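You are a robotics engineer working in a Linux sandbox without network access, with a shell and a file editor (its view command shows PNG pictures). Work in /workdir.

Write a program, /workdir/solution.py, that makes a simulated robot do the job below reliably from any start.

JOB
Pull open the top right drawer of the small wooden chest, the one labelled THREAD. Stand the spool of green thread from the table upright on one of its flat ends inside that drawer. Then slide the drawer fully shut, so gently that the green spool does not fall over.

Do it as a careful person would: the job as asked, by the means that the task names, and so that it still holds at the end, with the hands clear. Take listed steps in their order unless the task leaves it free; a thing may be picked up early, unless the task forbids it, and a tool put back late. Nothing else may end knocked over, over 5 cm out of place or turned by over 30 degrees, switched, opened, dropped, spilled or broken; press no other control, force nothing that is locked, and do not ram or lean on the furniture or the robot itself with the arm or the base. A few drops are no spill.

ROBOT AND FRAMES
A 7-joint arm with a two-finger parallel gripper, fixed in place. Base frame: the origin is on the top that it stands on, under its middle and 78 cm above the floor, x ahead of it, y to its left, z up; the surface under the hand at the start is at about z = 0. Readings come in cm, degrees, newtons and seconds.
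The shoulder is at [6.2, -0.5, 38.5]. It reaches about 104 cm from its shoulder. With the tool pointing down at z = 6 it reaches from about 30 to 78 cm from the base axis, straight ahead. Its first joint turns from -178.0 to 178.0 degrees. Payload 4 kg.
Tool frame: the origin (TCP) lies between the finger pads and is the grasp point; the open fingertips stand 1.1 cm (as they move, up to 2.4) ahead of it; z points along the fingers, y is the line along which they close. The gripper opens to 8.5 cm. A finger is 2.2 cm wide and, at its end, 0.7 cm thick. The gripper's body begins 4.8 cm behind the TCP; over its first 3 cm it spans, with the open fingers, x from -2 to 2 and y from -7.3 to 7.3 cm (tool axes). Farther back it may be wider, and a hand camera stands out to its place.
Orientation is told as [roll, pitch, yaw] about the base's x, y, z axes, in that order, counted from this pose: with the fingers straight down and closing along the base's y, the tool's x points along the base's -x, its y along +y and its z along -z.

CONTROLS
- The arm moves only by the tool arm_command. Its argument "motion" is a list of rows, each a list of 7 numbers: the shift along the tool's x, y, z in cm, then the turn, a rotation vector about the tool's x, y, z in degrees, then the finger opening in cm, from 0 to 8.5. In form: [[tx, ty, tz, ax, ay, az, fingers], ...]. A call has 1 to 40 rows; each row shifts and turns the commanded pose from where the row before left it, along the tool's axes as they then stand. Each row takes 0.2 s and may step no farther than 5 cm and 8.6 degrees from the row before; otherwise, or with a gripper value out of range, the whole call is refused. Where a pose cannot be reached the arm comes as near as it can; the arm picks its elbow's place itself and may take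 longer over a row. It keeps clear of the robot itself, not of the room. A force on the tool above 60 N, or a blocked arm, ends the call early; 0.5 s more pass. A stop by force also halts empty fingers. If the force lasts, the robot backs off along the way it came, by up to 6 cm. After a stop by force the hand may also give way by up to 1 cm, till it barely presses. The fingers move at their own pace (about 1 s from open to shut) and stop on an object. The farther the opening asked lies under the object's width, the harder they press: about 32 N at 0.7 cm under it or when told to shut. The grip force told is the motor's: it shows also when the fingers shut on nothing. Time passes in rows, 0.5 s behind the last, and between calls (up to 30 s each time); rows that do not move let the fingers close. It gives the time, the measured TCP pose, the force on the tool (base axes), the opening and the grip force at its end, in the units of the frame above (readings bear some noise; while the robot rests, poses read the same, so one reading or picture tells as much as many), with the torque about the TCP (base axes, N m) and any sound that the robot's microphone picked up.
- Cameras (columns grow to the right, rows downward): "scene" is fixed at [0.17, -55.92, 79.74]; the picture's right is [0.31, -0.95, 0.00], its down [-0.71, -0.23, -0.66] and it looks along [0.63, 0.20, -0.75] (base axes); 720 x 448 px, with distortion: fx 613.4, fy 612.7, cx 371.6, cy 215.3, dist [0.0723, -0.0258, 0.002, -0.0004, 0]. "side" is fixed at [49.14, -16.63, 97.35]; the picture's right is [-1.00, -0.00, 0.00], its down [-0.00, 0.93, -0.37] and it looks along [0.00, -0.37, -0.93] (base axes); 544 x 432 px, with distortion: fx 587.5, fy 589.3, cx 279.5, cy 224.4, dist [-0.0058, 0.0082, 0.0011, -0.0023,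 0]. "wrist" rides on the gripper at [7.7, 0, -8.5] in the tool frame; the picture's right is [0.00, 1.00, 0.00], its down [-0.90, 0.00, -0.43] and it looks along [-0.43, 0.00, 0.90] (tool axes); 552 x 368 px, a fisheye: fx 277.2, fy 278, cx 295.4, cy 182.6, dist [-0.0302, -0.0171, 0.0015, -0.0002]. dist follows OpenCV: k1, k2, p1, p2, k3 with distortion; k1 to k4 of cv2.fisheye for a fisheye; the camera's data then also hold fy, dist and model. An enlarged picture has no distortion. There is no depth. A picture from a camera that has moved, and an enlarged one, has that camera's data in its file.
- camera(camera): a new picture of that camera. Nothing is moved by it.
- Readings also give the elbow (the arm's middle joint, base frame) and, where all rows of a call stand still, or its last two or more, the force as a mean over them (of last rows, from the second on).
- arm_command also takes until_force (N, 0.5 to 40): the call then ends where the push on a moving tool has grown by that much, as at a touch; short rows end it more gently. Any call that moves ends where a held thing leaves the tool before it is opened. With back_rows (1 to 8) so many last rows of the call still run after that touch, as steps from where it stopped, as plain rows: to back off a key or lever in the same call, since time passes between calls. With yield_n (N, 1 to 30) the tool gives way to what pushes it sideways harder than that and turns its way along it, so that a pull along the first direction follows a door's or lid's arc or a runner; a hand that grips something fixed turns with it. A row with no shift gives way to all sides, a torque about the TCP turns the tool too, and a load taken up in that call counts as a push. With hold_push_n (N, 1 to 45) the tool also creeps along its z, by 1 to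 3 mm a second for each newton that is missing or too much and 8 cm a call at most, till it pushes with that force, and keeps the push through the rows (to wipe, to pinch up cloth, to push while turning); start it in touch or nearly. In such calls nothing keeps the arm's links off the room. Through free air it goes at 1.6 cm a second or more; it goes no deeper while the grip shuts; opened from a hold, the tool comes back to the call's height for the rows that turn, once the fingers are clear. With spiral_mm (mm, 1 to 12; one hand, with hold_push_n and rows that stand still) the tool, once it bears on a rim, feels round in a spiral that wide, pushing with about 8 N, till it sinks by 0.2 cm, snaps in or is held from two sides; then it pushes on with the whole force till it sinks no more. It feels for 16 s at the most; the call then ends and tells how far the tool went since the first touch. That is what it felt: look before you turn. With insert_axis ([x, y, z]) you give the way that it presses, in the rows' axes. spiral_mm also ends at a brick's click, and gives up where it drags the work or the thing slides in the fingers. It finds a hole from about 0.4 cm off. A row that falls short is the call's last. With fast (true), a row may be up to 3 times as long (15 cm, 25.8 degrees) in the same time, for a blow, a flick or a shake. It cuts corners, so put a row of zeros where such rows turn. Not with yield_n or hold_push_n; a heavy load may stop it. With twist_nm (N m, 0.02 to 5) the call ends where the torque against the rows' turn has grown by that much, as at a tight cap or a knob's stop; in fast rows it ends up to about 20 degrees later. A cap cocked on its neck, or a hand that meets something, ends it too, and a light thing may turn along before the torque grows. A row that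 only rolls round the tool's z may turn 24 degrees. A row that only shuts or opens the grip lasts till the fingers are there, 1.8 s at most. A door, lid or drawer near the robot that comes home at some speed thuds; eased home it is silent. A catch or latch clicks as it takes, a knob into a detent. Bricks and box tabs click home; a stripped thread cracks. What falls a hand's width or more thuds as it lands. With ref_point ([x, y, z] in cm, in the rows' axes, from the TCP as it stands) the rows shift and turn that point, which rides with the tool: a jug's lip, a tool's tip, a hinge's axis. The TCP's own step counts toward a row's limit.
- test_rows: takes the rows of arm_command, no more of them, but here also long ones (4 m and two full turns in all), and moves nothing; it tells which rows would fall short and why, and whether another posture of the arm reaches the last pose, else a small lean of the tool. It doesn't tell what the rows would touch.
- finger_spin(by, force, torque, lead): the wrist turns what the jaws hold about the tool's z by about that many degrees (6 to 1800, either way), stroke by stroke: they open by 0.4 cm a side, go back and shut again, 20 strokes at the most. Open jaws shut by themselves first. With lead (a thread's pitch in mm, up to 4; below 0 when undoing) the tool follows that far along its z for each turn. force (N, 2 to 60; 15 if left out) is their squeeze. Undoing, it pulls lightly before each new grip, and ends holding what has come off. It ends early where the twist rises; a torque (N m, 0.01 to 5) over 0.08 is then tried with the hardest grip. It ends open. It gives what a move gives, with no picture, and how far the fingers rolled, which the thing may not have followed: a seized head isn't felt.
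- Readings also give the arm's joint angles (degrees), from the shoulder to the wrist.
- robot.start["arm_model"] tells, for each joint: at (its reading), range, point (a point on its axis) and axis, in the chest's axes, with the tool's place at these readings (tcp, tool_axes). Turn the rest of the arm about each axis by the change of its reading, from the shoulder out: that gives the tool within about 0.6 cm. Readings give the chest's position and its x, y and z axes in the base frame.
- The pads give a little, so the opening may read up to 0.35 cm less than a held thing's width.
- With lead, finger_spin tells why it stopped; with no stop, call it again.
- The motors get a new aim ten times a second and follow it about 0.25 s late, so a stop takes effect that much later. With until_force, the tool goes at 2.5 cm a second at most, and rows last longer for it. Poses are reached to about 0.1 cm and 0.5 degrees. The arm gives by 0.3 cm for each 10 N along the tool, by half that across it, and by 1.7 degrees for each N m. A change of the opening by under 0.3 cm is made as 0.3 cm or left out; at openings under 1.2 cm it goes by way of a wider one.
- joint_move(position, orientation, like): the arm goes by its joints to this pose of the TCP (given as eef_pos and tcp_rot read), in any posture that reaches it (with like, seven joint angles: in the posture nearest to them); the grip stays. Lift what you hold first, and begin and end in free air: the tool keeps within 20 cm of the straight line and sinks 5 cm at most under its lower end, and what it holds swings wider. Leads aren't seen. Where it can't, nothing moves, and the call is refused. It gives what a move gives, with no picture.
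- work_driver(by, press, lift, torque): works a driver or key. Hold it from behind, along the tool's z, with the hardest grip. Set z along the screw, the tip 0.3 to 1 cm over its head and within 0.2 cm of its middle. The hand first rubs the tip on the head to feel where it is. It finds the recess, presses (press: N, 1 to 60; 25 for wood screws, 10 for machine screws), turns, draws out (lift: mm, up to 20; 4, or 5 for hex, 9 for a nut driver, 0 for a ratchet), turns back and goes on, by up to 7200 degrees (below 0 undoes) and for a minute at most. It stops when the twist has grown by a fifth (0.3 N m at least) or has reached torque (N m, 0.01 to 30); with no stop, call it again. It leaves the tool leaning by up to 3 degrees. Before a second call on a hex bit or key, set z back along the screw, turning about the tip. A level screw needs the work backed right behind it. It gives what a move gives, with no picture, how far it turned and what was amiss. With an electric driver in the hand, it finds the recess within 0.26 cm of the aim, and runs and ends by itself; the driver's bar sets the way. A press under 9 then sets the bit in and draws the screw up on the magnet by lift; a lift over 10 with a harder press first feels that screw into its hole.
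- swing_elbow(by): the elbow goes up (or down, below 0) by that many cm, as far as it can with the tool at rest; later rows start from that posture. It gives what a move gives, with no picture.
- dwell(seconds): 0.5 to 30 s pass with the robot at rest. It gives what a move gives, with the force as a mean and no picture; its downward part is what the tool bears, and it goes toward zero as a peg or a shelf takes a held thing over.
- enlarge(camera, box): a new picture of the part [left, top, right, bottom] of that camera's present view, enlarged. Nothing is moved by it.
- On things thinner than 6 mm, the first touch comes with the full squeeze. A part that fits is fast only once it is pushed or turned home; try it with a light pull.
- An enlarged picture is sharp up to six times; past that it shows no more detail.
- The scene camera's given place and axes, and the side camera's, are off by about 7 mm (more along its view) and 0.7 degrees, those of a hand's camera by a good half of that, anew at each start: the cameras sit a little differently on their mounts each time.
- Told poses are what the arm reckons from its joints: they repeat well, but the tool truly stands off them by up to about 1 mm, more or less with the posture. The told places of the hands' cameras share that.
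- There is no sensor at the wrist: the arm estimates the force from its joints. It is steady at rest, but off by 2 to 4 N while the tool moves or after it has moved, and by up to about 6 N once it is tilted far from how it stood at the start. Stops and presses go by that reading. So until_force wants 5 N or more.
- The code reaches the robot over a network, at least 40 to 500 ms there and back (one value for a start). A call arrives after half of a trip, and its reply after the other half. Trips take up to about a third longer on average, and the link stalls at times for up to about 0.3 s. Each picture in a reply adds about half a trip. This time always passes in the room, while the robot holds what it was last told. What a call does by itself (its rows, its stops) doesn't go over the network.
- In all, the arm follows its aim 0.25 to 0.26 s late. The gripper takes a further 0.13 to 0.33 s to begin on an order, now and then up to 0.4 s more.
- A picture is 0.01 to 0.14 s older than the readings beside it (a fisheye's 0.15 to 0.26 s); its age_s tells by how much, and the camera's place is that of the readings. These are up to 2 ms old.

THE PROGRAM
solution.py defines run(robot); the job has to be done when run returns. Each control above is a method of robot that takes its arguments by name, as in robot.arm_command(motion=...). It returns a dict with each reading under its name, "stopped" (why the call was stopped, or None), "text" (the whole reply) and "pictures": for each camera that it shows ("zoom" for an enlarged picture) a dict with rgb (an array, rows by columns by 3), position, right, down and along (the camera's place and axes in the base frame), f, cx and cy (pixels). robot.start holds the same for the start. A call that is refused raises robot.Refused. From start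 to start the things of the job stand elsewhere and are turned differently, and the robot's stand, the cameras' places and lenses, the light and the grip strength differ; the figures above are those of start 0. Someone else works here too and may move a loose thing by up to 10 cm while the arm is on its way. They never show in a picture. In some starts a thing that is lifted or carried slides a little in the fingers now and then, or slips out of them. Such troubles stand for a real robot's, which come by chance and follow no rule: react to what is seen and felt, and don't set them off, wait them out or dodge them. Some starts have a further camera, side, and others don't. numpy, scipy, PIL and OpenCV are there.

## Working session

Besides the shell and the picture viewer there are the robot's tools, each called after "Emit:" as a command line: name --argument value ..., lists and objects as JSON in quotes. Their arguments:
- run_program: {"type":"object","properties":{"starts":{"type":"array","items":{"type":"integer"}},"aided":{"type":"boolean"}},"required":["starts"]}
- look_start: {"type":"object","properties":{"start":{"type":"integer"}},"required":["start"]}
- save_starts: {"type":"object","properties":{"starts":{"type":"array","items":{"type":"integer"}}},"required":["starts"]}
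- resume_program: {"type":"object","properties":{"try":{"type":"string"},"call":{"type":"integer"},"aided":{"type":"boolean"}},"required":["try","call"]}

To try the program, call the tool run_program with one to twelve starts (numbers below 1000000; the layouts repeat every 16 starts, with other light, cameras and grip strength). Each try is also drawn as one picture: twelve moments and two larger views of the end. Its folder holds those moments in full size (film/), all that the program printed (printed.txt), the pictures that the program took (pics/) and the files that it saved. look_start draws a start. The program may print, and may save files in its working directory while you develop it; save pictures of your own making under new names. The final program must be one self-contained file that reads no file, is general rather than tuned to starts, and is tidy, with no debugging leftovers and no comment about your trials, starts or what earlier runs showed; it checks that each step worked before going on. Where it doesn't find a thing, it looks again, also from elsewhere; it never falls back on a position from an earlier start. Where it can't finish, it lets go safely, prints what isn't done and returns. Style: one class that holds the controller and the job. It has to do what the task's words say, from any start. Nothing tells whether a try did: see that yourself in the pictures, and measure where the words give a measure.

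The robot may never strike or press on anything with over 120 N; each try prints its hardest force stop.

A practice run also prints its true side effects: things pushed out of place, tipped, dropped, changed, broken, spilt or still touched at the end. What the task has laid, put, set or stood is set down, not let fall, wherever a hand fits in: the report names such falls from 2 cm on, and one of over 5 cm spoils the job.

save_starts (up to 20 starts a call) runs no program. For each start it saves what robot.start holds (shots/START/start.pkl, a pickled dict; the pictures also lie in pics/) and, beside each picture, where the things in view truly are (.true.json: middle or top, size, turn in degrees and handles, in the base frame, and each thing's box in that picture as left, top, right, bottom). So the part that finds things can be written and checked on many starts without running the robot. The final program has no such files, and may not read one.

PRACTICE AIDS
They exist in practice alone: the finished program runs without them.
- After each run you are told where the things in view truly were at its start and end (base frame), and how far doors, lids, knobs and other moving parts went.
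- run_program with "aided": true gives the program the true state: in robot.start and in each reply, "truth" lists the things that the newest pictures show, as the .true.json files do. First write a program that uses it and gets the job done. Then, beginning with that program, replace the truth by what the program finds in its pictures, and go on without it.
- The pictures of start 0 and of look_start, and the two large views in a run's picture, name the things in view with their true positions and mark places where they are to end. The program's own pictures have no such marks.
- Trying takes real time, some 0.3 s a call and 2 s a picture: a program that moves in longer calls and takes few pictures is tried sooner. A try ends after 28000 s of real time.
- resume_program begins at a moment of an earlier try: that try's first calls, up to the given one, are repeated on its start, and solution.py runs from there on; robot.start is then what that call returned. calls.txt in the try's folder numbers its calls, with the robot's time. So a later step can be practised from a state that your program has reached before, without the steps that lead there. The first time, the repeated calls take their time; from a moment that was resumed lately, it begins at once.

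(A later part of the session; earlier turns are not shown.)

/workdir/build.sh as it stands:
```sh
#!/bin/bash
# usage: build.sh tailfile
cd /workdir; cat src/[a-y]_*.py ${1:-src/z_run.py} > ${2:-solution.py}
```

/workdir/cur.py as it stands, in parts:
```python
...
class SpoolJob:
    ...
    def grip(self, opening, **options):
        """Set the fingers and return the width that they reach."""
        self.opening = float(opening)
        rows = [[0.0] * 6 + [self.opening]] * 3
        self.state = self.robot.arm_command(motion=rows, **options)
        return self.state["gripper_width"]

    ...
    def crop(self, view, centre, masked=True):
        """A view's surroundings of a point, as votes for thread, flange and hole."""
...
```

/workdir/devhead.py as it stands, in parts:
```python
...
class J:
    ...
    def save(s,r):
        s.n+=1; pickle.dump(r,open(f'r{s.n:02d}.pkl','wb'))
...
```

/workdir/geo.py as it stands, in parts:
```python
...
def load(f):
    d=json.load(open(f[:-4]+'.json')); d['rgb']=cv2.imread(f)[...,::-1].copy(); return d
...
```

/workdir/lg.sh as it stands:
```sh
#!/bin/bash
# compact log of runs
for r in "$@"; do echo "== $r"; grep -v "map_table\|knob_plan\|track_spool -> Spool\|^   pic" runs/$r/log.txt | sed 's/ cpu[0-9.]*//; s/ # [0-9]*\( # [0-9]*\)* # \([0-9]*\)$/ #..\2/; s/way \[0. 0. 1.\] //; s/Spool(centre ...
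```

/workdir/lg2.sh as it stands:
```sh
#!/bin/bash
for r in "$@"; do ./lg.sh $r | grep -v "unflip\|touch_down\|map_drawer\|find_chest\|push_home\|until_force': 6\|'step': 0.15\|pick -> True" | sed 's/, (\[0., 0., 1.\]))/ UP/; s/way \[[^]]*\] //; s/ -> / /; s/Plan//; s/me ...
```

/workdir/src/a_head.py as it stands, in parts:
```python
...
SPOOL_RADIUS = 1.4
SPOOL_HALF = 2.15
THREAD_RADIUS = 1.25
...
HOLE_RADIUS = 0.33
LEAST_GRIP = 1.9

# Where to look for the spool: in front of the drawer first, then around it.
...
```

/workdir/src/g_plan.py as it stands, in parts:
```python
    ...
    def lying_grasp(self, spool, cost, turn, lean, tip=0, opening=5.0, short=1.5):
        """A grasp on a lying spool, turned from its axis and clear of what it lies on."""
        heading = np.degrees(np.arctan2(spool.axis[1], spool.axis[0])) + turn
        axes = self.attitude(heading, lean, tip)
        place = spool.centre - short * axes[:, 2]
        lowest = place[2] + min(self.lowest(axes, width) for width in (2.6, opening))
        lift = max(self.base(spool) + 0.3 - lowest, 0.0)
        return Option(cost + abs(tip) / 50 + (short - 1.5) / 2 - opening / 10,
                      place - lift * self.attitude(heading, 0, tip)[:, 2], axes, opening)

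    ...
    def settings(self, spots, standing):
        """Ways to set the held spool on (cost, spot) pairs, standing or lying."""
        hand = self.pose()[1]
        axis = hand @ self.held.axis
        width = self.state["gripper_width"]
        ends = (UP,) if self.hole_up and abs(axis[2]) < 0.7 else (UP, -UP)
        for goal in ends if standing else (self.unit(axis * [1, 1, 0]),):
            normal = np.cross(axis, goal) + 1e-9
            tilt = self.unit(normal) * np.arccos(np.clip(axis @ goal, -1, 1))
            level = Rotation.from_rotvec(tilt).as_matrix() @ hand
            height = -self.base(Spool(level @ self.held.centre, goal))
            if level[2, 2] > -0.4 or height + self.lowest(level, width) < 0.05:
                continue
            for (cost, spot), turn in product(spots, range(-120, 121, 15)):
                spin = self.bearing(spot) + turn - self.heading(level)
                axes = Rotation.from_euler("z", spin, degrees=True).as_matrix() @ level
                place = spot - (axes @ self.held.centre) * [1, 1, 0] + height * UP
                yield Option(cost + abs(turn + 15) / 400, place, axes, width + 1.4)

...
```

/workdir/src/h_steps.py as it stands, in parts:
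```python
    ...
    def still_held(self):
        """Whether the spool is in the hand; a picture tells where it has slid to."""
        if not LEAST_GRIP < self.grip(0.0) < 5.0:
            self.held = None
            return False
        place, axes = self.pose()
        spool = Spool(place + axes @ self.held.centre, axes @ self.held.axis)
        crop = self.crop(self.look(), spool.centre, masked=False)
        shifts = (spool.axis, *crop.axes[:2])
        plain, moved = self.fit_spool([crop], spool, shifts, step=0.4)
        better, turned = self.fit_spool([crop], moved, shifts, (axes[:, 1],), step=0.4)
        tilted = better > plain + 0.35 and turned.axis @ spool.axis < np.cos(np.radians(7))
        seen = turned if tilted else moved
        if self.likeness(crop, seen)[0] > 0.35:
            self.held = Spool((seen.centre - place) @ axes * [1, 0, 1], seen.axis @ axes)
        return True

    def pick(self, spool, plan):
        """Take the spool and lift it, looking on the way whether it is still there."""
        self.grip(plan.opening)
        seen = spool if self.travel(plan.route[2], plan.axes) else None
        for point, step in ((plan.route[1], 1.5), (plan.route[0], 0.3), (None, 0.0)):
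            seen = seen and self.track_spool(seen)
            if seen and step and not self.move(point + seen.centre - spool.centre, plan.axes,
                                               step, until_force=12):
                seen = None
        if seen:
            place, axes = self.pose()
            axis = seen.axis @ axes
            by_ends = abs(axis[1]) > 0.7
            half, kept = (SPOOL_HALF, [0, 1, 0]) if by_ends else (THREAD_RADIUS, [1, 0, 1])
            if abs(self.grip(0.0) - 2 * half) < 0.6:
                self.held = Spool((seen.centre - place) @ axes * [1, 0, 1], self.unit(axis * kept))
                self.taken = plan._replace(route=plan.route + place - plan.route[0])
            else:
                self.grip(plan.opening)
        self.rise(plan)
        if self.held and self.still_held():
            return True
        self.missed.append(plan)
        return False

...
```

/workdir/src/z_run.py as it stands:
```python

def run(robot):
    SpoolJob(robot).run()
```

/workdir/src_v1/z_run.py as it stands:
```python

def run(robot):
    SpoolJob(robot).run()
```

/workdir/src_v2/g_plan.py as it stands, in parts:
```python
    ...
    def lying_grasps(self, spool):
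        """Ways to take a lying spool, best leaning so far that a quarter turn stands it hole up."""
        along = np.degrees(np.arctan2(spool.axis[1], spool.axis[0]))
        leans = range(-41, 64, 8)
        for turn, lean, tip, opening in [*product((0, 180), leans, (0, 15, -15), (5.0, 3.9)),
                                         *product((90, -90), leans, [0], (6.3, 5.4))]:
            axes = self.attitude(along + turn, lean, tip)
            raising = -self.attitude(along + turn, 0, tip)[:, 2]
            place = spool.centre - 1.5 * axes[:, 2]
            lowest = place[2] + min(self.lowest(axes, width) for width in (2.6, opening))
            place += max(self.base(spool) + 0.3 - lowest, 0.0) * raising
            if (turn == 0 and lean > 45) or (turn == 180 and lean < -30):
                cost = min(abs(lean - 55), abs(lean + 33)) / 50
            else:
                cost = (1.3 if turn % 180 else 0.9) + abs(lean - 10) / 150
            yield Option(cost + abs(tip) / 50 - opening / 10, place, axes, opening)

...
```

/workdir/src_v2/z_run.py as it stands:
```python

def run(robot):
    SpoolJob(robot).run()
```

```bash
cd /workdir && cat src/f_spool.py; cat dev4.py; cat dev5.py; cat lg3.sh; ls runs | tail -20
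```

```text
    # ---------------------------------------------------------- the spool

    @staticmethod
    def unit(vector):
        return vector / np.linalg.norm(vector)

    def rims(self, spool, radius, low, high):
        """Points on the two rims of a cylinder on a spool's axis."""
        x, y, z = spool.axis
        first = self.unit(np.array([-y, x, 0.0] if abs(z) < 0.8 else [0.0, -z, y]))
        second = np.array([[0, -z, y], [z, 0, -x], [-y, x, 0]]) @ first
        ring = spool.centre + radius * CIRCLE @ [first, second]
        return np.concatenate([ring + low * spool.axis, ring + high * spool.axis])

    def greenness(self, rgb):
        red, green, blue = cv2.split(np.log(rgb + 10.0))
        warm_shade = 0.3 * np.clip(green - blue - 0.2, 0.0, 0.4)
        return self.ramp(np.minimum(green - red + warm_shade, green - blue), 0.04, 0.22)

    def crop(self, view, centre, masked=True):
        """A view's surroundings of a point, as votes for thread, flange and hole."""
        place = self.eye(view)[0]
        distance = np.linalg.norm(centre - place)
        ahead = (centre - place) / distance
        right = self.unit(np.cross(self.eye(view)[1][1], ahead))
        axes = np.array([right, np.cross(ahead, right), ahead])
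        line = np.arange(-CROP_HALF, CROP_HALF + 1) / CROP_SCALE
        plane = self.grid(centre, axes[0], axes[1], line, line)
        rgb = self.sample(view, view.rgb, plane)
        shown = rgb.max(2) > 0
        if masked:
            if not hasattr(view, "open"):
                view.open = self.open_pixels(view)
            ways = (plane[::2, ::2] - place).reshape(-1, 3) / distance
            clear = self.first_hit(place, ways, self.drawer_boxes(self.slide)) > distance - 2.0
            clear = cv2.resize(np.uint8(clear).reshape(CROP_HALF + 1, -1), shown.shape)
            shown &= (self.sample(view, view.open, plane) > 0) & (clear > 0)
        logs = np.log(rgb + 10.0)
        green = self.greenness(rgb)
        white = self.ramp(np.ptp(logs, axis=2), 0.24, 0.12) * self.ramp(rgb.mean(2), 45, 80)
        pit = cv2.morphologyEx(logs.mean(2), cv2.MORPH_BLACKHAT, np.ones((13, 13)))
        hole = self.ramp(pit, 0.1, 0.45)
        votes = np.array([0 * green, green - 0.45, 0.6 * (white - 0.5), 3.0 * (hole - 0.3)])
        return SimpleNamespace(place=place, axes=axes, focal=distance * CROP_SCALE, shown=shown,
                               green=green, pit=pit, hole=hole, votes=votes * shown)

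    def draw(self, crop, spool):
        """A spool as a crop would show it: 1 thread, 2 flange, 3 hole."""
        facing = (crop.place - spool.centre) @ spool.axis
        if facing < 0:
            spool = Spool(spool.centre, -spool.axis)
        parts = np.zeros(crop.shown.shape, np.uint8)
        for part, radius, low, high in ((2, SPOOL_RADIUS, -SPOOL_HALF, -THREAD_HALF),
                                        (1, THREAD_RADIUS, -THREAD_HALF, THREAD_HALF),
                                        (2, SPOOL_RADIUS, THREAD_HALF, SPOOL_HALF),
                                        (3, HOLE_RADIUS, SPOOL_HALF, SPOOL_HALF)):
            if part == 3 and facing < 3 * SPOOL_HALF:
                break
            local = (self.rims(spool, radius - 0.03, low, high) - crop.place) @ crop.axes.T
            pixels = local[:, :2] / np.maximum(local[:, 2:], 1.0) * crop.focal + CROP_HALF
            cv2.fillConvexPoly(parts, cv2.convexHull(np.int32(pixels * 16)), part, shift=4)
        return parts

    def support(self, crops, spool):
        """The sum of the votes that a spool gets, in square cm."""
        total = 0.0
        for crop in crops:
            parts = self.draw(crop, spool)
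            total += sum(crop.votes[part][parts == part].sum() for part in (1, 2, 3))
        return total / CROP_SCALE ** 2

    def likeness(self, crop, spool):
        """How well a crop shows a spool (1 at best), and how much thread it shows of it.

        Green that runs on beyond the outline, and print on a flange, speak against it.
        """
        parts = self.draw(crop, spool)
        ideal = np.array([0.0, 0.55, 0.3, 1.0])[parts][crop.shown].sum()
        patches = cv2.connectedComponents(np.uint8(crop.green > 0.6))[1]
        joined = np.isin(patches, patches[parts == 1]) & (patches > 0)
        stray = (joined & (cv2.dilate(parts, np.ones((7, 7))) == 0)).sum()
        plain = cv2.erode(np.uint8((parts == 2) & crop.shown), np.ones((7, 7))) > 0
        score = (self.support([crop], spool) * CROP_SCALE ** 2
                 - 0.6 * stray - 0.8 * crop.hole[plain].sum())
        thread = crop.green[(parts == 1) & crop.shown].sum() / CROP_SCALE ** 2
        return score / max(ideal, 1.8 * CROP_SCALE ** 2), thread

    def fit_spool(self, crops, spool, shifts, spins=(), step=0.8, finest=0.03):
        """Shift and turn a spool, in the given ways, till it fits the crops best."""
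        best = self.support(crops, spool)
        while step > finest:
            trials = [Spool(spool.centre + size * shift, spool.axis)
                      for shift in shifts for size in (step, -step)]
            for spin, size in product(spins, (step, -step)):
                axis = self.unit(spool.axis + size * np.cross(spin, spool.axis) / 3.0)
                trials += [Spool(spool.centre + end * (spool.axis - axis), axis)
                           for end in (0.0, SPOOL_HALF, -SPOOL_HALF)]
            scores = [self.support(crops, trial) for trial in trials]
            if max(scores) > best + 1e-4:
                best, spool = max(scores), trials[int(np.argmax(scores))]
            else:
                step /= 2
        return best, spool

    def in_drawer(self, point):
        return (abs(point[0]) < DRAWER_INNER and self.slide - 14 < point[1] < self.slide
                and DRAWER_FLOOR < point[2] < CHEST_HIGH[2] - 1)

    @staticmethod
    def upright(spool):
        return abs(spool.axis[2]) > np.cos(np.radians(14))

    def green_spots(self, view):
        """Places where a spool would account for a green patch of a view."""
        green = np.uint8(self.greenness(cv2.blur(view.rgb, (2, 2))) > 0.6) & self.open_pixels(view)
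        _, _, stats, middles = cv2.connectedComponentsWithStats(green)
        spots = []
        for area, middle in zip(stats[1:, cv2.CC_STAT_AREA], middles[1:]):
            if area < 8:
                continue
            for floor in (0.0, DRAWER_FLOOR):
                spot = self.at_height(view, middle, floor + 1.8)[0]
                size = area * (np.linalg.norm(spot - self.eye(view)[0]) / view.data["f"]) ** 2
                near = np.linalg.norm(spot[:2] - [0.0, 15.0]) < 55
                if 0.7 < size < 18 and (self.in_drawer(spot) if floor else near):
                    spots.append((size, spot, floor))
        return sorted(spots, key=lambda spot: -spot[0])[:6]

    def first_fits(self, view):
        """The spools, standing or lying, that one view may show."""
        for _, spot, floor in self.green_spots(view):
            crop = self.crop(view, spot)
            above = np.array([spot[0], spot[1], floor])
            lying = [Spool(above + SPOOL_RADIUS * UP, np.array([np.cos(a), np.sin(a), 0.0]))
                     for a in np.radians(range(0, 360, 30))]
            lying.sort(key=lambda spool: -self.support([crop], spool))
            fits = [self.fit_spool([crop], spool, (ALONG, OUT), (UP,), finest=0.15)
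                    for spool in lying[:4]]
            standing = Spool(above + SPOOL_HALF * UP, UP)
            for _, spool in (self.fit_spool([crop], standing, (ALONG, OUT), finest=0.15),
                             max(fits, key=lambda fit: fit[0])):
                likeness = self.likeness(crop, spool)[0]
                if likeness > 0.3:
                    yield likeness, spool, crop.axes[2]

    def base(self, spool):
        """The height of a spool's lowest point."""
        return self.rims(spool, SPOOL_RADIUS, -SPOOL_HALF, SPOOL_HALF)[:, 2].min()

    def settle(self, crops, spool):
        """A fitted spool, put on its floor if it is nearly there; None if it cannot rest so."""
        floor = DRAWER_FLOOR if self.in_drawer(spool.centre) else 0.0
        lift = self.base(spool) - floor
        if not -0.5 < lift < 2.6:
            return None
        drop = lift if lift < 0.42 else 0.0
        return self.fit_level(crops, Spool(spool.centre - drop * UP, spool.axis), 0.2)

    def fit_level(self, crops, spool, step):
        """Fit a spool at its height; it is turned end for end if its hole says so."""
        spins = () if self.upright(spool) else (UP,)
        plain, turned = (self.fit_spool(crops, Spool(spool.centre, axis), (ALONG, OUT), spins, step)
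                         for axis in (spool.axis, -spool.axis))
        centre, axis = (turned if turned[0] > plain[0] + 0.1 else plain)[1]
        evidence = 0.0
        for crop in crops:
            facing = -crop.axes[2] @ axis
            middle = crop.shown & (self.draw(crop, Spool(centre, np.sign(facing) * axis)) == 3)
            if abs(facing) > 0.45 and middle.any():
                evidence += facing * (min(crop.pit[middle].max(), 0.16) - 0.08)
        return Spool(centre, axis if evidence >= 0 else -axis)

    def spot_spool(self, views, witnesses=2):
        """The green spool as at least so many of the views show it, or None."""
        guesses = sorted((fit for view in views for fit in self.first_fits(view)),
                         key=lambda fit: -fit[0])
        tried, found = [], []
        for _, spool, ray in guesses:
            if len(tried) == 6 or any(np.linalg.norm(spool.centre - other.centre) < 1.2
                                      and abs(spool.axis @ other.axis) > 0.85 for other in tried):
                continue
            tried.append(spool)
            crops = [self.crop(view, spool.centre) for view in views]
            if witnesses > 1:
                spins = () if self.upright(spool) else (UP,)
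                spool = self.fit_spool(crops, spool, (ALONG, OUT, ray), spins)[1]
                spool = self.settle(crops, spool)
            if spool is None:
                continue
            likeness, thread = np.array([self.likeness(crop, spool) for crop in crops]).T
            good = likeness > 0.4
            if good.sum() >= witnesses and thread[good].max() > 0.9:
                found.append((np.maximum(likeness, -0.2).sum(), spool))
        return max(found, key=lambda fit: fit[0])[1] if found else None

    def track_spool(self, spool):
        """The spool in a new picture, or None if it is no longer about where it was."""
        crop = self.crop(self.look(), spool.centre)
        if crop.shown[self.draw(crop, spool) > 0].mean() < 0.5:
            return spool
        seen = self.fit_level([crop], spool, 0.4)
        likeness, thread = self.likeness(crop, seen)
        if not self.upright(spool) and thread < 1.5:
            return spool if likeness > 0.2 else None
        stayed = (np.linalg.norm(seen.centre - spool.centre) < 0.8
                  and abs(seen.axis @ spool.axis) > 0.96)
        return seen if stayed and likeness > 0.35 else None

    def look_into_drawer(self):
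        pose = self.view_pose(np.array([0.0, self.slide / 2, DRAWER_FLOOR]), 100, 85, 22)
        if pose is None or not self.travel(*pose):
            raise Failure("the drawer cannot be looked into")
        return self.look()

    def look_at_end(self, spool):
        """A picture, if one can be had, that shows an end of a lying spool."""
        boxes = self.drawer_boxes(self.slide)
        for skew, end in product((0, 45, -45, 90, -90), (spool.axis, -spool.axis)):
            back = self.unit(end + 1.1 * UP)
            elevation = np.degrees(np.arctan2(1.1, np.cos(np.radians(skew))))
            axes = self.attitude(np.degrees(np.arctan2(end[1], end[0])) + skew, 102 - elevation)
            place = spool.centre + 39.0 * back - axes @ HAND_CAMERA
            hidden = self.first_hit(spool.centre + SPOOL_HALF * end, back[None], boxes)[0] < np.inf
            if not hidden and self.reachable(place, axes) and self.travel(place, axes):
                return [self.look()]
        return []

    def search(self, target, views=None):
        """Look for the spool around a place, and map the things near it once it is found."""
        views = views or self.survey(target)
        extra = [self.look_into_drawer()] if self.is_open() else []
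        spool = self.spot_spool(views + extra)
        hint = spool or self.spot_spool(views + extra + [self.look("scene")], witnesses=1)
        if hint and not (spool and np.linalg.norm(spool.centre - target) < 17):
            views = views + self.survey(hint.centre)
            spool = self.spot_spool(views + extra)
        if spool and self.hemmed_in:
            views = views + self.survey(spool.centre, STEEP_STATIONS)
            spool = self.spot_spool(views + extra)
        if spool and not self.upright(spool):
            extra += self.look_at_end(spool)
            spool = self.spot_spool(views + extra)
        if spool and len(views) > 2:
            self.map_table(views, spool)
        if spool and self.is_open():
            self.map_drawer(extra[0], spool)
        return spool

    def find_spool(self, views=None):
        """Find the spool; if need be, shut the drawer that may hide it and look all round."""
        spool = self.search(SEARCH_SPOTS[0], views)
        if spool is None and self.is_open():
            self.slide_drawer(0.0)
        for target in SEARCH_SPOTS:
            spool = spool or self.search(target)
        if spool is None:
            raise Failure("the green spool was not found")
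        return spool


def run(robot):
    import pickle, time, functools
    np.set_printoptions(precision=2,suppress=True,linewidth=200)
    j=SpoolJob(robot); log=[]; t0=time.time()
    def fmt(r):
        if isinstance(r,Plan): return 'Plan(%s head %.0f lean %.0f way %s op %.1f room %.2f)'%(r.route[0],j.heading(r.axes),np.degrees(np.arcsin(r.axes[2,0])),(r.route[1]-r.route[0])/6,r.opening,r.room)
        if isinstance(r,(list,)): return 'list%d'%len(r)
        if isinstance(r,np.ndarray) and r.size>6: return 'arr%s'%(r.shape,)
        if isinstance(r,tuple) and not isinstance(r,Spool): return str([fmt(a) for a in r])
        return str(r).replace('array','')
    def wrap(name,extra=lambda:''):
        f=getattr(j,name)
        @functools.wraps(f)
        def g(*a,**k):
            t=time.process_time(); r=f(*a,**k)
            line='%.0fs %s -> %s %s cpu%.1f'%(j.state['time'],name,fmt(r),extra(),time.process_time()-t)
            log.append(line); open('log.txt','w').write('\n'.join(log)+'\n')
            return r
        setattr(j,name,g)
    for n in ('spot_spool','track_spool','plan_grasp','plan_in_drawer','plan_on_table','knob_plan','pick','release'): wrap(n)
    wrap('map_table',lambda:'%d %d'%(len(j.clutter),len(j.bare))); wrap('map_drawer',lambda:'%d %s %s'%(len(j.contents),j.contents.min(0,initial=99),j.contents.max(0,initial=-99)))
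    wrap('find_chest',lambda:'%s %.1f %s'%(j.origin,np.degrees(np.arctan2(j.axes[1,0],j.axes[0,0])),j.mount))
    wrap('measure_slide',lambda:'%.2f'%j.slide); wrap('still_held',lambda:fmt(j.held)); wrap('touch_down',lambda:str(j.pose()[0])); wrap('push_home',lambda:str(j.pose()[0]))
    wrap('unflip',lambda:str(np.array(j.state['joint angles']).round()))
    mv=j.move
    def move(place,*a,**k):
        r=mv(place,*a,**k)
        if not r or j.state.get('sound'): log.append('   move %s at %s %s %s F%s w%.2f %s %s'%(np.array(place),j.pose()[0],k,str(j.state['stopped'])[:70],np.array(j.state['force']),j.state['gripper_width'],j.state.get('sound',''),'' if j.state['stopped'] else np.array(j.state['joint angles']).round()))
        return r
    j.move=move
    views=[]; lk=j.look
    def look(*a):
        v=lk(*a); views.append((v.name,v.data,{k:x for k,x in v.state.items() if k not in('pictures','arm_model')},j.slide,j.held and tuple(j.held))); log.append('   pic %d'%(len(views)-1)); return v
    j.look=look
    LAY={1:(-10.1,15.4),10:(-6.9,9.6),11:(-9.1,11.8),13:(4.3,12.5),6:(-5.4,8.9),3:(-4.7,7.9),8:(-8.8,10.3),14:(-3,11.4),7:(-7.7,8.3),4:(4.6,10.5)}
    SC={1:('table',35,4),10:('pick',0,0),11:('drawer',0,0),13:('rim',0,0),6:('pick2',0,0),3:('drawer',25,5),8:('table',40,9),14:('drawer',-20,4),7:('pick2',30,0),4:('pick',30,0)}
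    st=SimpleNamespace(sc=None,done=False,last=None)
    ss=j.spot_spool
    def spot(*a,**k):
        r=ss(*a,**k)
        if r and st.sc is None:
            st.sc=SC[min(LAY,key=lambda l:np.linalg.norm(r.centre[:2]-LAY[l]))]; log.append('SCENARIO %s'%(st.sc,))
        return r
    j.spot_spool=spot
    sg=j.standing_grasps
    j.standing_grasps=lambda s,l: [] if st.sc[0]=='rim' and not st.done else sg(s,l)
    sh=j.still_held
    def held():
        p,ax=j.pose(); kind,tilt,down=st.sc
        over=abs(p[0])<3 and p[1]<9 and j.is_open()
        if not st.done and (kind in('pick','rim','table') or kind=='pick2' and j.is_open() or kind=='drawer' and over):
            st.done=True
            if kind!='rim':
                a2=ax@Rotation.from_euler('y',tilt,degrees=True).as_matrix()
                if tilt: mv(p,a2)
                if down: mv(p-(down if over else p[2]-4.4-down)*UP,a2,1.0)
                j.grip(4.5); log.append('DROP at %s %s'%(j.pose()[0],j.state.get('sound'))); mv(p,a2,1.5); mv(p,ax)
        return sh()
    j.still_held=held
    try: j.run()
    finally:
        open('log.txt','w').write('\n'.join(log).replace('\n   pic',' #')+'\n')
        pickle.dump((robot.start,views,j.origin,j.axes,j.mount,j.clutter,j.bare,j.contents),open('views.pkl','wb'))

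def run(robot):
    import pickle, time, functools
    np.set_printoptions(precision=2,suppress=True,linewidth=200)
    print(list(robot.start))
    robot.start.setdefault('arm_model',{k:np.array(v) for k,v in {'at': [-116.49, 30.09, 6.23, 80.59, -3.33, 69.46, -56.92], 'range': [[-175.0, 175.0], [-126.0, 126.0], [-175.0, 175.0], [2.0, 145.0], [-175.0, 175.0], [-117.0, 117.0], [-175.0, 175.0]], 'point': [[6.0, 0.0, -12.83], [5.52, 0.24, 0.0], [0.24, -8.92, 18.21], [-3.92, -18.69, 36.37], [-14.03, -35.39, 29.04], [-19.43, -43.72, 25.33], [-19.42, -43.74, 8.58]], 'axis': [[0.0, 0.0, 1.0], [0.895, -0.4461, 0.0], [0.2237, 0.4488, -0.8652], [0.8478, -0.5274, -0.0544], [0.5109, 0.785, 0.3503], [0.8382, -0.5454, 0.0], [0.0003, 0.0005, 1.0]], 'slides': [False, False, False, False, False, False, False], 'tcp': [-19.42, -43.74, -5.62], 'tool_axes': [[-1.0, -0.0004, 0.0003], [-0.0004, 1.0, -0.0005], [-0.0003, -0.0005, -1.0]]}.items()})
    robot.start['pictures']={**robot.start.get('pictures',{}),**robot.camera(camera='scene')['pictures']}
    j=SpoolJob(robot); log=[]; t0=time.time()
    def fmt(r):
        if isinstance(r,Plan): return 'Plan(%s head %.0f lean %.0f way %s op %.1f room %.2f)'%(r.route[0],j.heading(r.axes),np.degrees(np.arcsin(r.axes[2,0])),(r.route[1]-r.route[0])/6,r.opening,r.room)
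        if isinstance(r,(list,)): return 'list%d'%len(r)
        if isinstance(r,np.ndarray) and r.size>6: return 'arr%s'%(r.shape,)
        if isinstance(r,tuple) and not isinstance(r,Spool): return str([fmt(a) for a in r])
        return str(r).replace('array','')
    def wrap(name,extra=lambda:''):
        f=getattr(j,name)
        @functools.wraps(f)
        def g(*a,**k):
            t=time.process_time(); r=f(*a,**k)
            line='%.0fs %s -> %s %s cpu%.1f'%(j.state['time'],name,fmt(r),extra(),time.process_time()-t)
            log.append(line); open('log.txt','w').write('\n'.join(log)+'\n')
            return r
        setattr(j,name,g)
    for n in ('spot_spool','track_spool','plan_grasp','plan_in_drawer','plan_on_table','knob_plan','pick','release'): wrap(n)
    wrap('map_table',lambda:'%d %d'%(len(j.clutter),len(j.bare))); wrap('map_drawer',lambda:'%d %s %s'%(len(j.contents),j.contents.min(0,initial=99),j.contents.max(0,initial=-99)))
    wrap('find_chest',lambda:'%s %.1f %s'%(j.origin,np.degrees(np.arctan2(j.axes[1,0],j.axes[0,0])),j.mount))
    wrap('measure_slide',lambda:'%.2f'%j.slide); wrap('still_held',lambda:fmt(j.held)); wrap('touch_down',lambda:str(j.pose()[0])); wrap('push_home',lambda:str(j.pose()[0]))
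    wrap('unflip',lambda:str(np.array(j.state['joint angles']).round()))
    mv=j.move
    def move(place,*a,**k):
        r=mv(place,*a,**k)
        if not r or j.state.get('sound'): log.append('   move %s at %s %s %s F%s w%.2f %s %s'%(np.array(place),j.pose()[0],k,str(j.state['stopped'])[:70],np.array(j.state['force']),j.state['gripper_width'],j.state.get('sound',''),'' if j.state['stopped'] else np.array(j.state['joint angles']).round()))
        return r
    j.move=move
    views=[]; lk=j.look
    def look(*a):
        v=lk(*a); views.append((v.name,v.data,{k:x for k,x in v.state.items() if k not in('pictures','arm_model')},j.slide,j.held and tuple(j.held))); log.append('   pic %d'%(len(views)-1)); return v
    j.look=look
    try: j.run()
    finally:
        open('log.txt','w').write('\n'.join(log).replace('\n   pic',' #')+'\n')
        pickle.dump((robot.start,views,j.origin,j.axes,j.mount,j.clutter,j.bare,j.contents),open('views.pkl','wb'))
f () 
{ 
    ./lg2.sh $1 | grep -v "plan_in_drawer None" | awk '{k=$2; if(k==p && k=="spot_spool"){l=$0} else {if(l!="")print l; l=$0}; p=k} END{print l}' | sed 's/spot_spool/spot/; s/plan_grasp/grasp/; s/plan_on_table/table/; s/still_held True/held/; s/[][(),]//g; s/  */ /g'
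}
f $1
011_start43
011_start45
012_start33
012_start35
012_start38
013_start28
013_start44
013_start60
014_start28
015_start28
016_start28
017_start28
018_start33
018_start38
018_start40
018_start46
019_start33
019_start39
019_start40
019_start46
```

```bash
cd /workdir && ./build.sh && ls runs/019_start40 && head -c 1500 runs/019_start40/calls.txt && ./lg3.sh 019_start40 | cut -c1-170 | head -60
```

```text
calls.txt
film
film.png
log.txt
pics
printed.txt
solution.py
views.pkl
1 6.1 s arm_command
2 6.1 s camera
3 7.9 s arm_command
4 8.0 s camera
5 10.4 s arm_command
6 10.4 s camera
7 13.4 s arm_command
8 13.5 s camera
9 15.5 s arm_command
10 15.6 s camera
11 18.0 s arm_command
12 18.1 s camera
13 27.6 s arm_command
14 29.8 s arm_command
15 29.8 s camera
16 34.5 s arm_command
17 34.6 s camera
18 39.8 s arm_command
19 39.9 s camera
20 41.8 s arm_command
21 43.9 s arm_command
22 46.5 s arm_command
23 49.2 s arm_command
24 51.5 s arm_command
25 53.1 s arm_command
26 55.0 s arm_command
27 57.8 s arm_command
28 59.8 s arm_command
29 62.4 s arm_command
30 62.4 s camera
31 64.8 s arm_command
32 64.9 s camera
33 67.9 s arm_command
34 68.0 s camera
35 70.1 s arm_command
36 70.2 s camera
37 72.9 s arm_command
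38 72.9 s camera
39 74.5 s camera
40 78.8 s arm_command
41 78.8 s camera
42 81.3 s arm_command
43 81.3 s camera
44 84.4 s arm_command
45 84.4 s camera
46 86.6 s arm_command
47 86.7 s camera
48 88.8 s arm_command
49 89.9 s arm_command
50 90.0 s camera
51 94.4 s arm_command
52 94.5 s camera
53 96.9 s arm_command
54 97.0 s camera
55 100.0 s arm_command
56 100.0 s camera
57 102.1 s arm_command
58 102.1 s camera
59 104.7 s arm_command
60 104.8 s camera
61 106.1 s camera
62 110.4 s arm_command
63 110.4 s camera
64 112.8 s arm_command
65 112.9 s camera
66 115.9 s arm_command
67 116.0 s camera
68 118.2 s arm_command
69 118.2 s camera
70 120.3 s arm_command
71 121.4 s arm_command
72 121.5 s camera
73 126.1 s arm_command
74 126.2 s camera
75 128.6 s arm_command
76== 019_start40
18s slide True 0.02
18s spot -8.84 10.2 2.15 UP 
SCENARIO 'table' 40 9
18s grasp -8.87 10.39 4.42 head 99 lean 20 op 5.0 room 2.00 # 6
DROP at -8.96 10.46 13.42 None
60s still_held False None
60s pick False #..13
144s spot -6.94 22.12 1.4 0.34 0.94 0. 
144s grasp -6.71 22.73 2.98 head -110 lean -26 op 5.0 room 1.73 # 37
161s track_spool None 
161s pick False #..42
251s spot -6.96 22.1 1.4 0.29 0.96 0. 
251s grasp -6.84 22.49 2.95 head 73 lean 16 op 5.0 room 1.39 # 66
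280s held 0.15 -0. 1.75 -0.96 0. -0.28
280s table -8.91 15.87 3.03 head 178 lean 16 op 4.1 room 2.00 # 70
290s held 0.22 -0. 1.83 -0.96 0. -0.28
309s release -8.21 15.82 1.44 #..75
334s spot -8.82 16.81 1.4 1. 0. 0. 
334s grasp -8.61 16.81 2.89 head -0 lean 8 op 5.0 room 2.00 # 77
370s pick False #..84
395s spot -8.84 16.71 1.4 1. -0. 0. 
395s grasp -9.05 16.71 2.89 head 180 lean 8 op 5.0 room 2.00 # 86
427s pick False #..93
452s spot -8.8 16.97 1.4 1. 0.02 0. 
452s grasp -9.21 16.97 2.95 head 1 lean -16 op 5.0 room 2.00 # 95
489s pick False #..102
514s spot -8.82 17.04 1.4 1. 0.04 0. 
514s grasp -9.61 17.01 2.96 head -178 lean 32 op 5.0 room 2.00 # 104
542s pick False #..111
568s spot -8.89 17.06 1.4 1. 0.05 -0. 
568s grasp -8.86 16.46 2.98 head -87 lean 24 op 6.3 room 2.00 # 113
598s held -0.07 0. 1.73 0. 1. -0.
598s table 13.18 20.36 3.01 head 87 lean 24 op 5.7 room 1.14 # 117
611s held -0.15 -0. 1.67 0. 1. 0.
630s release 13.28 19.81 1.46 #..122
676s spot 13.4 19.66 1.4 -1. 0.05 -0. 
676s grasp None #..133
761s spot 13.39 19.64 1.4 -1. 0.07 -0. 
761s grasp 13.22 20.18 3.37 head 176 lean 8 op 3.9 room 0.96 # 144
808s pick False #..151
874s spot 13.46 19.62 1.4 -1. 0.1 -0. 
874s grasp 13.5 20.03 2.95 head 84 lean 16 op 5.4 room 0.20 # 162
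918s held 0.05 -0. 1.79 -0. 1. 0.
918s table -7.51 15.12 3.11 head 72 lean 16 op 5.7 room 0.63 # 166
936s held 0.09 -0. 1.82 -0. 1. -0.
956s release -7.66 14.63 1.34 #..171
978s spot -7.65 14.46 1.4 -0.96 0.27 0. 
978s grasp -7.45 14.41 2.89 head 164 lean -8 op 5.0 room 2.00 # 173
1008s pick False #..180
1033s spot -7.63 14.76 1.4 -0.97 0.26 0. 
1033s grasp -7.69 14.56 2.89 head -105 lean 8 op 6.3 room 2.00 # 182
1061s held 0.12 0. 1.62 -0. -1. -0.
1061s table -5.75 18.48 2.98 head -164 lean 8 op 5.7 room 1.19 # 186
1070s held 0.16 -0. 1.65 -0. -1. -0.
1090s release -5.32 18.6 1.37 #..191
1112s spot -5.32 18.52 1.4 -0.28 0.96 0. 
1112s grasp -5.52 18.46 2.89 head -164 lean 8 op 5.4 room 1.41 # 193
1146s held 0.05 -0. 1.62 0. -1. 0.
1146s table -9.33 14.01 2.99 head -169 lean 8 op 5.7 room 0.76 # 197
```

```bash
cd /workdir && python3 - <<'E'
import pickle,numpy as np
d=pickle.load(open('runs/019_start40/views.pkl','rb'))
views=d[1]
for i in list(range(66,72))+list(range(78,112)):
    n,data,st,sl,held=views[i]
    print(i,n,round(st['time']),np.round(st['eef_pos'],2),st['gripper_width'],st.get('finger_force'),np.round(st['force'],1), held is not None)
E
cat lg2.sh; grep -n "370s" -B8 runs/019_start40/log.txt | cut -c1-250; ls runs/019_start40/pics | sed -n '75,90p'
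```

```text
66 wrist 262 [ 45.94 -36.3   19.52] 5.0 0.1 [-0.9 -1.8 -0.4] False
67 wrist 267 [ 45.66 -36.27   8.88] 5.0 0.0 [ 0.  -2.1  1.2] False
68 wrist 272 [ 45.69 -36.27   3.04] 5.0 0.1 [-1.1 -2.3  1.2] False
69 wrist 280 [ 45.94 -36.36  19.42] 2.72 21.6 [-0.7 -1.8 -0.6] True
70 wrist 290 [ 43.88 -42.98  19.48] 2.72 22.2 [0.3 0.6 0.3] True
71 wrist 314 [ 52.   -28.36  20.73] 8.52 0.0 [-2.3 -2.7  0.1] False
78 wrist 356 [ 44.21 -41.94   8.89] 5.03 0.1 [-1.6 -2.3  2.3] False
79 wrist 362 [ 44.21 -41.88   2.97] 5.03 0.2 [-0.8 -0.4  2.2] False
80 wrist 375 [ 52.12 -28.35  20.69] 8.52 0.0 [-1.9 -3.1 -0.1] False
81 wrist 377 [ 52.05 -28.37  20.88] 8.52 0.2 [-1.7 -1.5  0.6] False
82 wrist 380 [ 52.02 -28.26  20.79] 8.52 0.1 [ 0.1 -3.1  0.2] False
83 wrist 383 [ 48.35 -34.36  19.48] 8.52 0.1 [ 0.8 -1.8  1.5] False
84 wrist 386 [ 56.46 -37.05  20.86] 8.52 0.1 [-1.  -0.8  0.4] False
85 wrist 395 [ 18.12 -42.11  18.76] 8.52 0.1 [ 1.6 -0.9  2.4] False
86 wrist 407 [ 43.69 -42.21  19.43] 5.03 0.0 [-0.4 -3.   1.8] False
87 wrist 413 [ 43.71 -42.05   8.86] 5.03 0.1 [ 0.3 -1.6  1.8] False
88 wrist 418 [ 43.73 -42.02   2.87] 5.03 0.2 [ 1.7 -1.4  1.9] False
89 wrist 432 [ 52.02 -28.38  20.7 ] 8.52 0.0 [-2.3 -3.3  2.1] False
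90 wrist 435 [ 52.03 -28.39  20.84] 8.52 0.1 [-1.1  0.4 -2.2] False
91 wrist 438 [ 52.02 -28.33  20.88] 8.52 0.1 [-0.9 -1.6 -0.8] False
92 wrist 440 [ 48.32 -34.3   19.51] 8.52 0.0 [-1.5 -1.1 -0.3] False
93 wrist 442 [ 56.48 -37.09  20.78] 8.52 0.0 [-2.6 -1.8  1.2] False
94 wrist 452 [ 18.13 -41.81  18.71] 8.52 0.0 [-0.3 -1.7  1.4] False
95 wrist 470 [ 43.55 -41.87  19.6 ] 5.03 0.1 [ 0.2 -2.   0.4] False
96 wrist 475 [ 43.71 -41.8    9.01] 5.03 0.0 [-1.8  0.2  2.9] False
97 wrist 480 [ 43.73 -41.81   2.86] 5.03 0.0 [ 0.2 -0.6  0.8] False
98 wrist 494 [ 51.97 -28.35  20.88] 8.52 0.0 [-2.5 -1.7  0.2] False
99 wrist 497 [ 52.1  -28.34  20.74] 8.52 0.1 [-1.2 -1.7  2.7] False
100 wrist 500 [ 51.99 -28.47  20.83] 8.52 0.1 [-0.8 -1.7  1.8] False
101 wrist 502 [ 48.35 -34.26  19.53] 8.52 0.2 [-1.  -0.4  0.5] False
102 wrist 505 [ 56.5  -37.07  20.82] 8.52 0.1 [-2.2 -2.5 -0.5] False
103 wrist 514 [ 20.13 -42.78  19.  ] 8.52 0.0 [ 1.2 -2.6  2. ] False
104 wrist 523 [ 43.19 -41.79  19.63] 5.03 0.1 [ 0.8 -1.8  0.2] False
105 wrist 528 [ 43.23 -41.68   8.9 ] 5.03 0.1 [ 1.4 -0.3  1.7] False
106 wrist 534 [ 43.11 -41.83   3.02] 5.03 0.1 [ 0.2 -1.8  1. ] False
107 wrist 548 [ 51.95 -28.4   20.82] 8.52 0.0 [-1.5 -2.4 -0.2] False
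108 wrist 551 [ 52.05 -28.35  20.76] 8.52 0.0 [-1.3 -2.1  1. ] False
109 wrist 554 [ 52.09 -28.41  20.77] 8.52 0.0 [-2.1 -1.9  0.1] False
110 wrist 556 [ 48.28 -34.28  19.58] 8.52 0.1 [ 0.5 -0.6 -0.8] False
111 wrist 558 [ 56.56 -37.1   20.7 ] 8.52 0.1 [-3.1 -1.9 -0.5] False
#!/bin/bash
for r in "$@"; do ./lg.sh $r | grep -v "unflip\|touch_down\|map_drawer\|find_chest\|push_home\|until_force': 6\|'step': 0.15\|pick -> True" | sed 's/, (\[0., 0., 1.\]))/ UP/; s/way \[[^]]*\] //; s/ -> / /; s/Plan//; s/measure_//' | cut -c1-120; done
45-309s release -> [-8.21 15.82  1.44]  cpu0.1 # 71 # 72 # 73 # 74 # 75
46-324s spot_spool -> Spool(centre=([-8.81, 16.83,  1.4 ]), axis=([-1.  , -0.01,  0.  ]))  cpu1.3 # 76
47-334s spot_spool -> Spool(centre=([-8.82, 16.81,  1.4 ]), axis=([1., 0., 0.]))  cpu1.4
48-334s map_table -> None 556 70 cpu2.7
49-334s plan_grasp -> Plan([-8.61 16.81  2.89] head -0 lean 8 way [0. 0. 1.] op 5.0 room 2.00)  cpu0.1 # 77
50-351s track_spool -> Spool(centre=([-8.72, 16.81,  1.4 ]), axis=([1., 0., 0.]))  cpu0.1 # 78
51-356s track_spool -> Spool(centre=([-8.72, 16.81,  1.4 ]), axis=([1., 0., 0.]))  cpu0.1 # 79
52-362s track_spool -> Spool(centre=([-8.67, 16.81,  1.4 ]), axis=([1., 0., 0.]))  cpu0.1
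53:370s pick -> False  cpu0.3 # 80 # 81 # 82 # 83 # 84
098_wrist.json
098_wrist.png
100_wrist.json
100_wrist.png
104_wrist.json
104_wrist.png
109_wrist.json
109_wrist.png
113_wrist.json
113_wrist.png
115_wrist.json
115_wrist.png
117_wrist.json
117_wrist.png
119_wrist.json
119_wrist.png
```

```bash
cd /workdir && awk '$2>350 && $2<376' runs/019_start40/calls.txt; cat > solution.py <<'E'
def run(robot):
    print(robot.start['eef_pos'], robot.start['gripper_width'])
    r=robot.arm_command(motion=[[0,0,0,0,0,0,0.0]]*3)
    print(r['text'])
    r=robot.arm_command(motion=[[0,0,0,0,0,0,0.0]]*3)
    print(r['text'])
    robot.camera(camera='wrist')
E
```

```text
187 350.9 s arm_command
188 351.0 s camera
189 356.2 s arm_command
190 356.3 s camera
191 361.6 s arm_command
192 361.6 s camera
193 363.7 s arm_command
194 365.4 s arm_command
195 367.4 s arm_command
196 370.1 s arm_command
197 374.9 s arm_command
198 375.0 s camera
```

Emit:
resume_program --try "019_start40" --call 192

```text
start 40: the program ran to its end; ended at 365 s after 3 calls; force stops 0; side effects: green thread tipped; green thread is still touched; picture: runs/020_start40/film.png
truly, at the start (base frame, cm): thread drawer middle [52.7, -64.6, 9.1], slid to 0.0 (shut 0.0, open 10.5); thread spool middle [43.9, -48.6, 2.2], turned -13.0 degrees; second dandelion stamp middle [33.8, -28.0, 0.8], turned 180.0 degrees; big dandelion stamp middle [31.9, -27.9, 0.8], turned 180.0 degrees; clear stamp sheet middle [36.7, -30.8, 0.6], turned -156.0 degrees; puffball stamp middle [33.2, -33.3, 0.8], turned 180.0 degrees; wish stamp middle [40.1, -32.6, 0.8], turned 180.0 degrees; sage ink lid middle [48.5, -32.0, 1.3], turned -175.0 degrees; flower mug sticker middle [26.8, -39.2, 0.8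], turned 180.0 degrees; sage ink pad middle [48.5, -32.0, 0.8], turned -175.0 degrees; blank black card middle [48.5, -21.5, 0.0], its own corners [[52.4, -18.0, 0.0], [44.2, -18.4, 0.0], [44.6, -25.0, 0.0], [52.8, -24.6, 0.0]], 100% lying open; floral paper panel middle [28.3, -41.9, 0.7], its own corners [[32.4, -34.7, 0.6], [22.5, -35.9, 0.6], [24.1, -49.2, 0.7], [34.0, -48.0, 0.7]], 100% lying open; green dandelion panel middle [28.1, -42.1, 0.7], its own corners [[31.5, -36.1, 0.7], [23.8, -36.7, 0.7], [24.7, -48.1, 0.7], [32.4, -47.5, 0.7]], 100% lying open; left clip middle [10.3, -34.3, 4.2], turned to 62.0 degrees (shut 0.0, open 95.0); white card layer middle [31.9, -47.9, 0.6], its own corners [[35.2, -39.7, 0.7], [24.8, -42.6, 0.6], [28.5, -56.1, 0.6], [38.9, -53.2, 0.6]], 100% lying open; ink blending tool middle [53.0, -41.5, 3.4], turned 180.0 degrees
truly, at the end (base frame, cm): thread drawer middle [52.7, -64.6, 9.1], slid to 0.0 (shut 0.0, open 10.5); thread spool middle [44.0, -41.9, 1.4], turned 90.0 degrees; ink blending tool middle [53.0, -41.5, 3.4], turned 180.0 degrees; wish stamp middle [40.8, -32.8, 0.8], turned -179.0 degrees; sage ink lid middle [49.2, -32.0, 1.3], turned -174.0 degrees; sage ink pad middle [49.2, -32.1, 0.8], turned -174.0 degrees; tiny bud stamp middle [34.3, -35.4, 0.8], turned -179.0 degrees; clear stamp sheet middle [37.4, -31.1, 0.6], turned -155.0 degrees; puffball stamp middle [33.9, -33.6, 0.8], turned -179.0 degrees; hello stamp middle [39.8, -29.1, 0.8], turned -179.0 degrees; white card layer middle [31.9, -47.9, 0.6], its own corners [[35.2, -39.7, 0.6], [24.8, -42.6, 0.6], [28.5, -56.1, 0.6], [38.9, -53.2, 0.6]], 100% lying open; small word stamp middle [33.3, -31.9, 0.8], turned -179.0 degrees; glue stick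 middle [60.0, -42.0, 4.9], turned 180.0 degrees; second dandelion stamp middle [34.5, -28.3, 0.8], turned -179.0 degrees; love stamp middle [38.4, -27.1, 0.8], turned -179.0 degrees; floral paper panel middle [28.3, -41.9, 0.7], its own corners [[32.4, -34.7, 0.6], [22.5, -35.9, 0.6], [24.1, -49.2, 0.7], [34.0, -48.0, 0.7]], 100% lying open
truly, parts that move: thread drawer slides from 0 (shut) to 105 (open) mm: 0 at the start, 0 to 0 on the way, 0 at the end; left clip turns from 0 (shut) to 95 (open) degrees: 62 at the start, 62 to 62 on the way, 62 at the end; spare drawer slides from 0 (shut) to 105 (open) mm: 0 at the start, 0 to 0 on the way, 0 at the end; right clip turns from 0 (shut) to 95 (open) degrees: 96 at the start, 96 to 96 on the way, 96 at the end; buttons tub left clip turns from 0 (shut) to 95 (open) degrees: -0 at the start, -0 to -0 on the way, -0 at the end
[44.21, -41.88, 2.97] 5.03
time: 363.6
eef_pos: [44.22, -41.88, 2.99]
tcp_rot: [0.0, 8.1, -0.3]
force: [-0.9, -0.4, 2.2]
mean force: [-0.76, -0.48, 2.2]
wrist_torque: [0.25, -0.44, -0.1]
gripper_width: 1.63
finger_force: 21.8
joint angles: [-39.7, 64.9, 9.9, 71.8, -4.4, 49.5, -132.8]
elbow: [34.98, -24.79, 56.22]
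joints allow a turn about the tool's z of: [70.0, -350.0]
chest position: [-0.0, 0.01, 38.5]
chest axes: [[1.0, 0.0, 0.0], [0.0, 1.0, 0.0], [0.0, 0.0, 1.0]]
time: 364.8
eef_pos: [44.22, -41.88, 2.99]
tcp_rot: [0.0, 8.1, -0.3]
force: [-0.7, -0.5, 2.3]
mean force: [-0.73, -0.36, 2.28]
wrist_torque: [0.25, -0.44, -0.1]
gripper_width: 1.63
finger_force: 22.2
joint angles: [-39.7, 64.9, 9.9, 71.8, -4.4, 49.5, -132.8]
elbow: [34.98, -24.79, 56.22]
joints allow a turn about the tool's z of: [70.0, -350.0]
chest position: [-0.0, 0.01, 38.5]
chest axes: [[1.0, 0.0, 0.0], [0.0, 1.0, 0.0], [0.0, 0.0, 1.0]]
```

```bash
cd /workdir && ls runs/020_start40/pics | tail -3; python3 - <<'E'
from PIL import Image
import glob
f=sorted(glob.glob('runs/020_start40/pics/*wrist.png'))[-1]
im=Image.open(f); print(f); im.crop((180,120,420,368)).resize((720,744),Image.LANCZOS).save('view/a.png')
E
```

```text
229_wrist.png
232_wrist.json
232_wrist.png
runs/020_start40/pics/232_wrist.png
```

View /workdir/view/a.png

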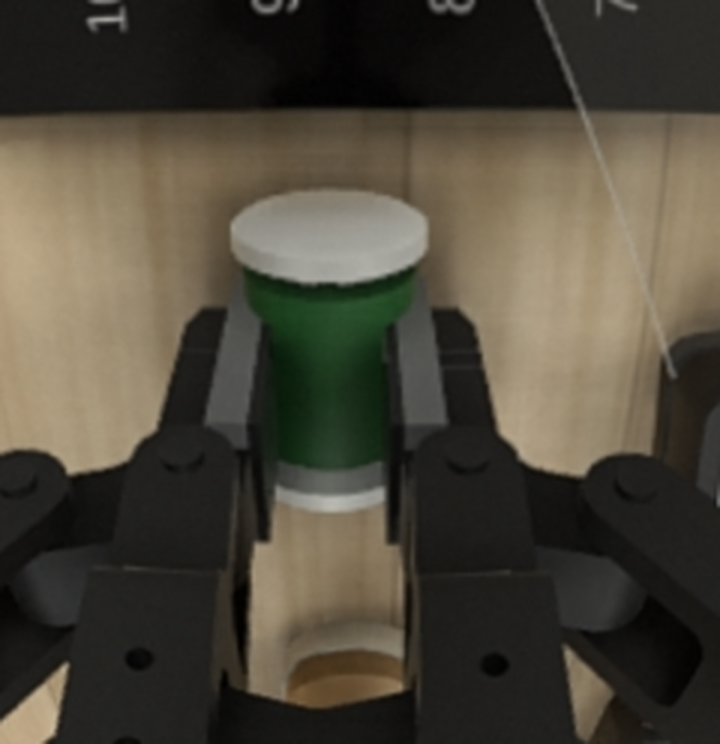

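```bash
cd /workdir && python3 - <<'E'
import re
def sub(f,a,b):
    s=open(f).read(); assert s.count(a)==1,(f,a,s.count(a)); open(f,'w').write(s.replace(a,b))
sub('src/a_head.py','LEAST_GRIP = 1.9\n','''
# Widths that the fingers reach across a spool (they sink into the thread) and over its ends.
LEAST_GRIP = 1.2
GRIP_ACROSS = (LEAST_GRIP, 3.2)
GRIP_BY_ENDS = (3.7, 4.9)
''')
sub('src/h_steps.py','''            half, kept = (SPOOL_HALF, [0, 1, 0]) if by_ends else (THREAD_RADIUS, [1, 0, 1])
            if abs(self.grip(0.0) - 2 * half) < 0.6:
''','''            (low, high), kept = (GRIP_BY_ENDS, [0, 1, 0]) if by_ends else (GRIP_ACROSS, [1, 0, 1])
            if low < self.grip(0.0) < high:
''')
sub('src/h_steps.py','LEAST_GRIP < self.grip(0.0) < 5.0','LEAST_GRIP < self.grip(0.0) < GRIP_BY_ENDS[1]')
sub('src/g_plan.py','''        width = self.state["gripper_width"]
        ends''','''        width = self.state["gripper_width"]
        opening = max(width, 2 * SPOOL_RADIUS) + 1.35
        ends''')
sub('src/g_plan.py','place, axes, width + 1.4)','place, axes, opening)')
sub('src/g_plan.py','for width in (2.6, opening))','for width in (LEAST_GRIP, opening))')
E
./build.sh dev4.py; grep -n "GRIP" solution.py
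```

```text
46:LEAST_GRIP = 1.2
47:GRIP_ACROSS = (LEAST_GRIP, 3.2)
48:GRIP_BY_ENDS = (3.7, 4.9)
1067:        lowest = place[2] + min(self.lowest(axes, width) for width in (LEAST_GRIP, opening))
1214:        if not LEAST_GRIP < self.grip(0.0) < GRIP_BY_ENDS[1]:
1242:            (low, high), kept = (GRIP_BY_ENDS, [0, 1, 0]) if by_ends else (GRIP_ACROSS, [1, 0, 1])
1262:            if self.state["gripper_width"] < LEAST_GRIP:
1290:        centre = place + axes @ self.held.centre if self.grip(0.0) > LEAST_GRIP else None
```

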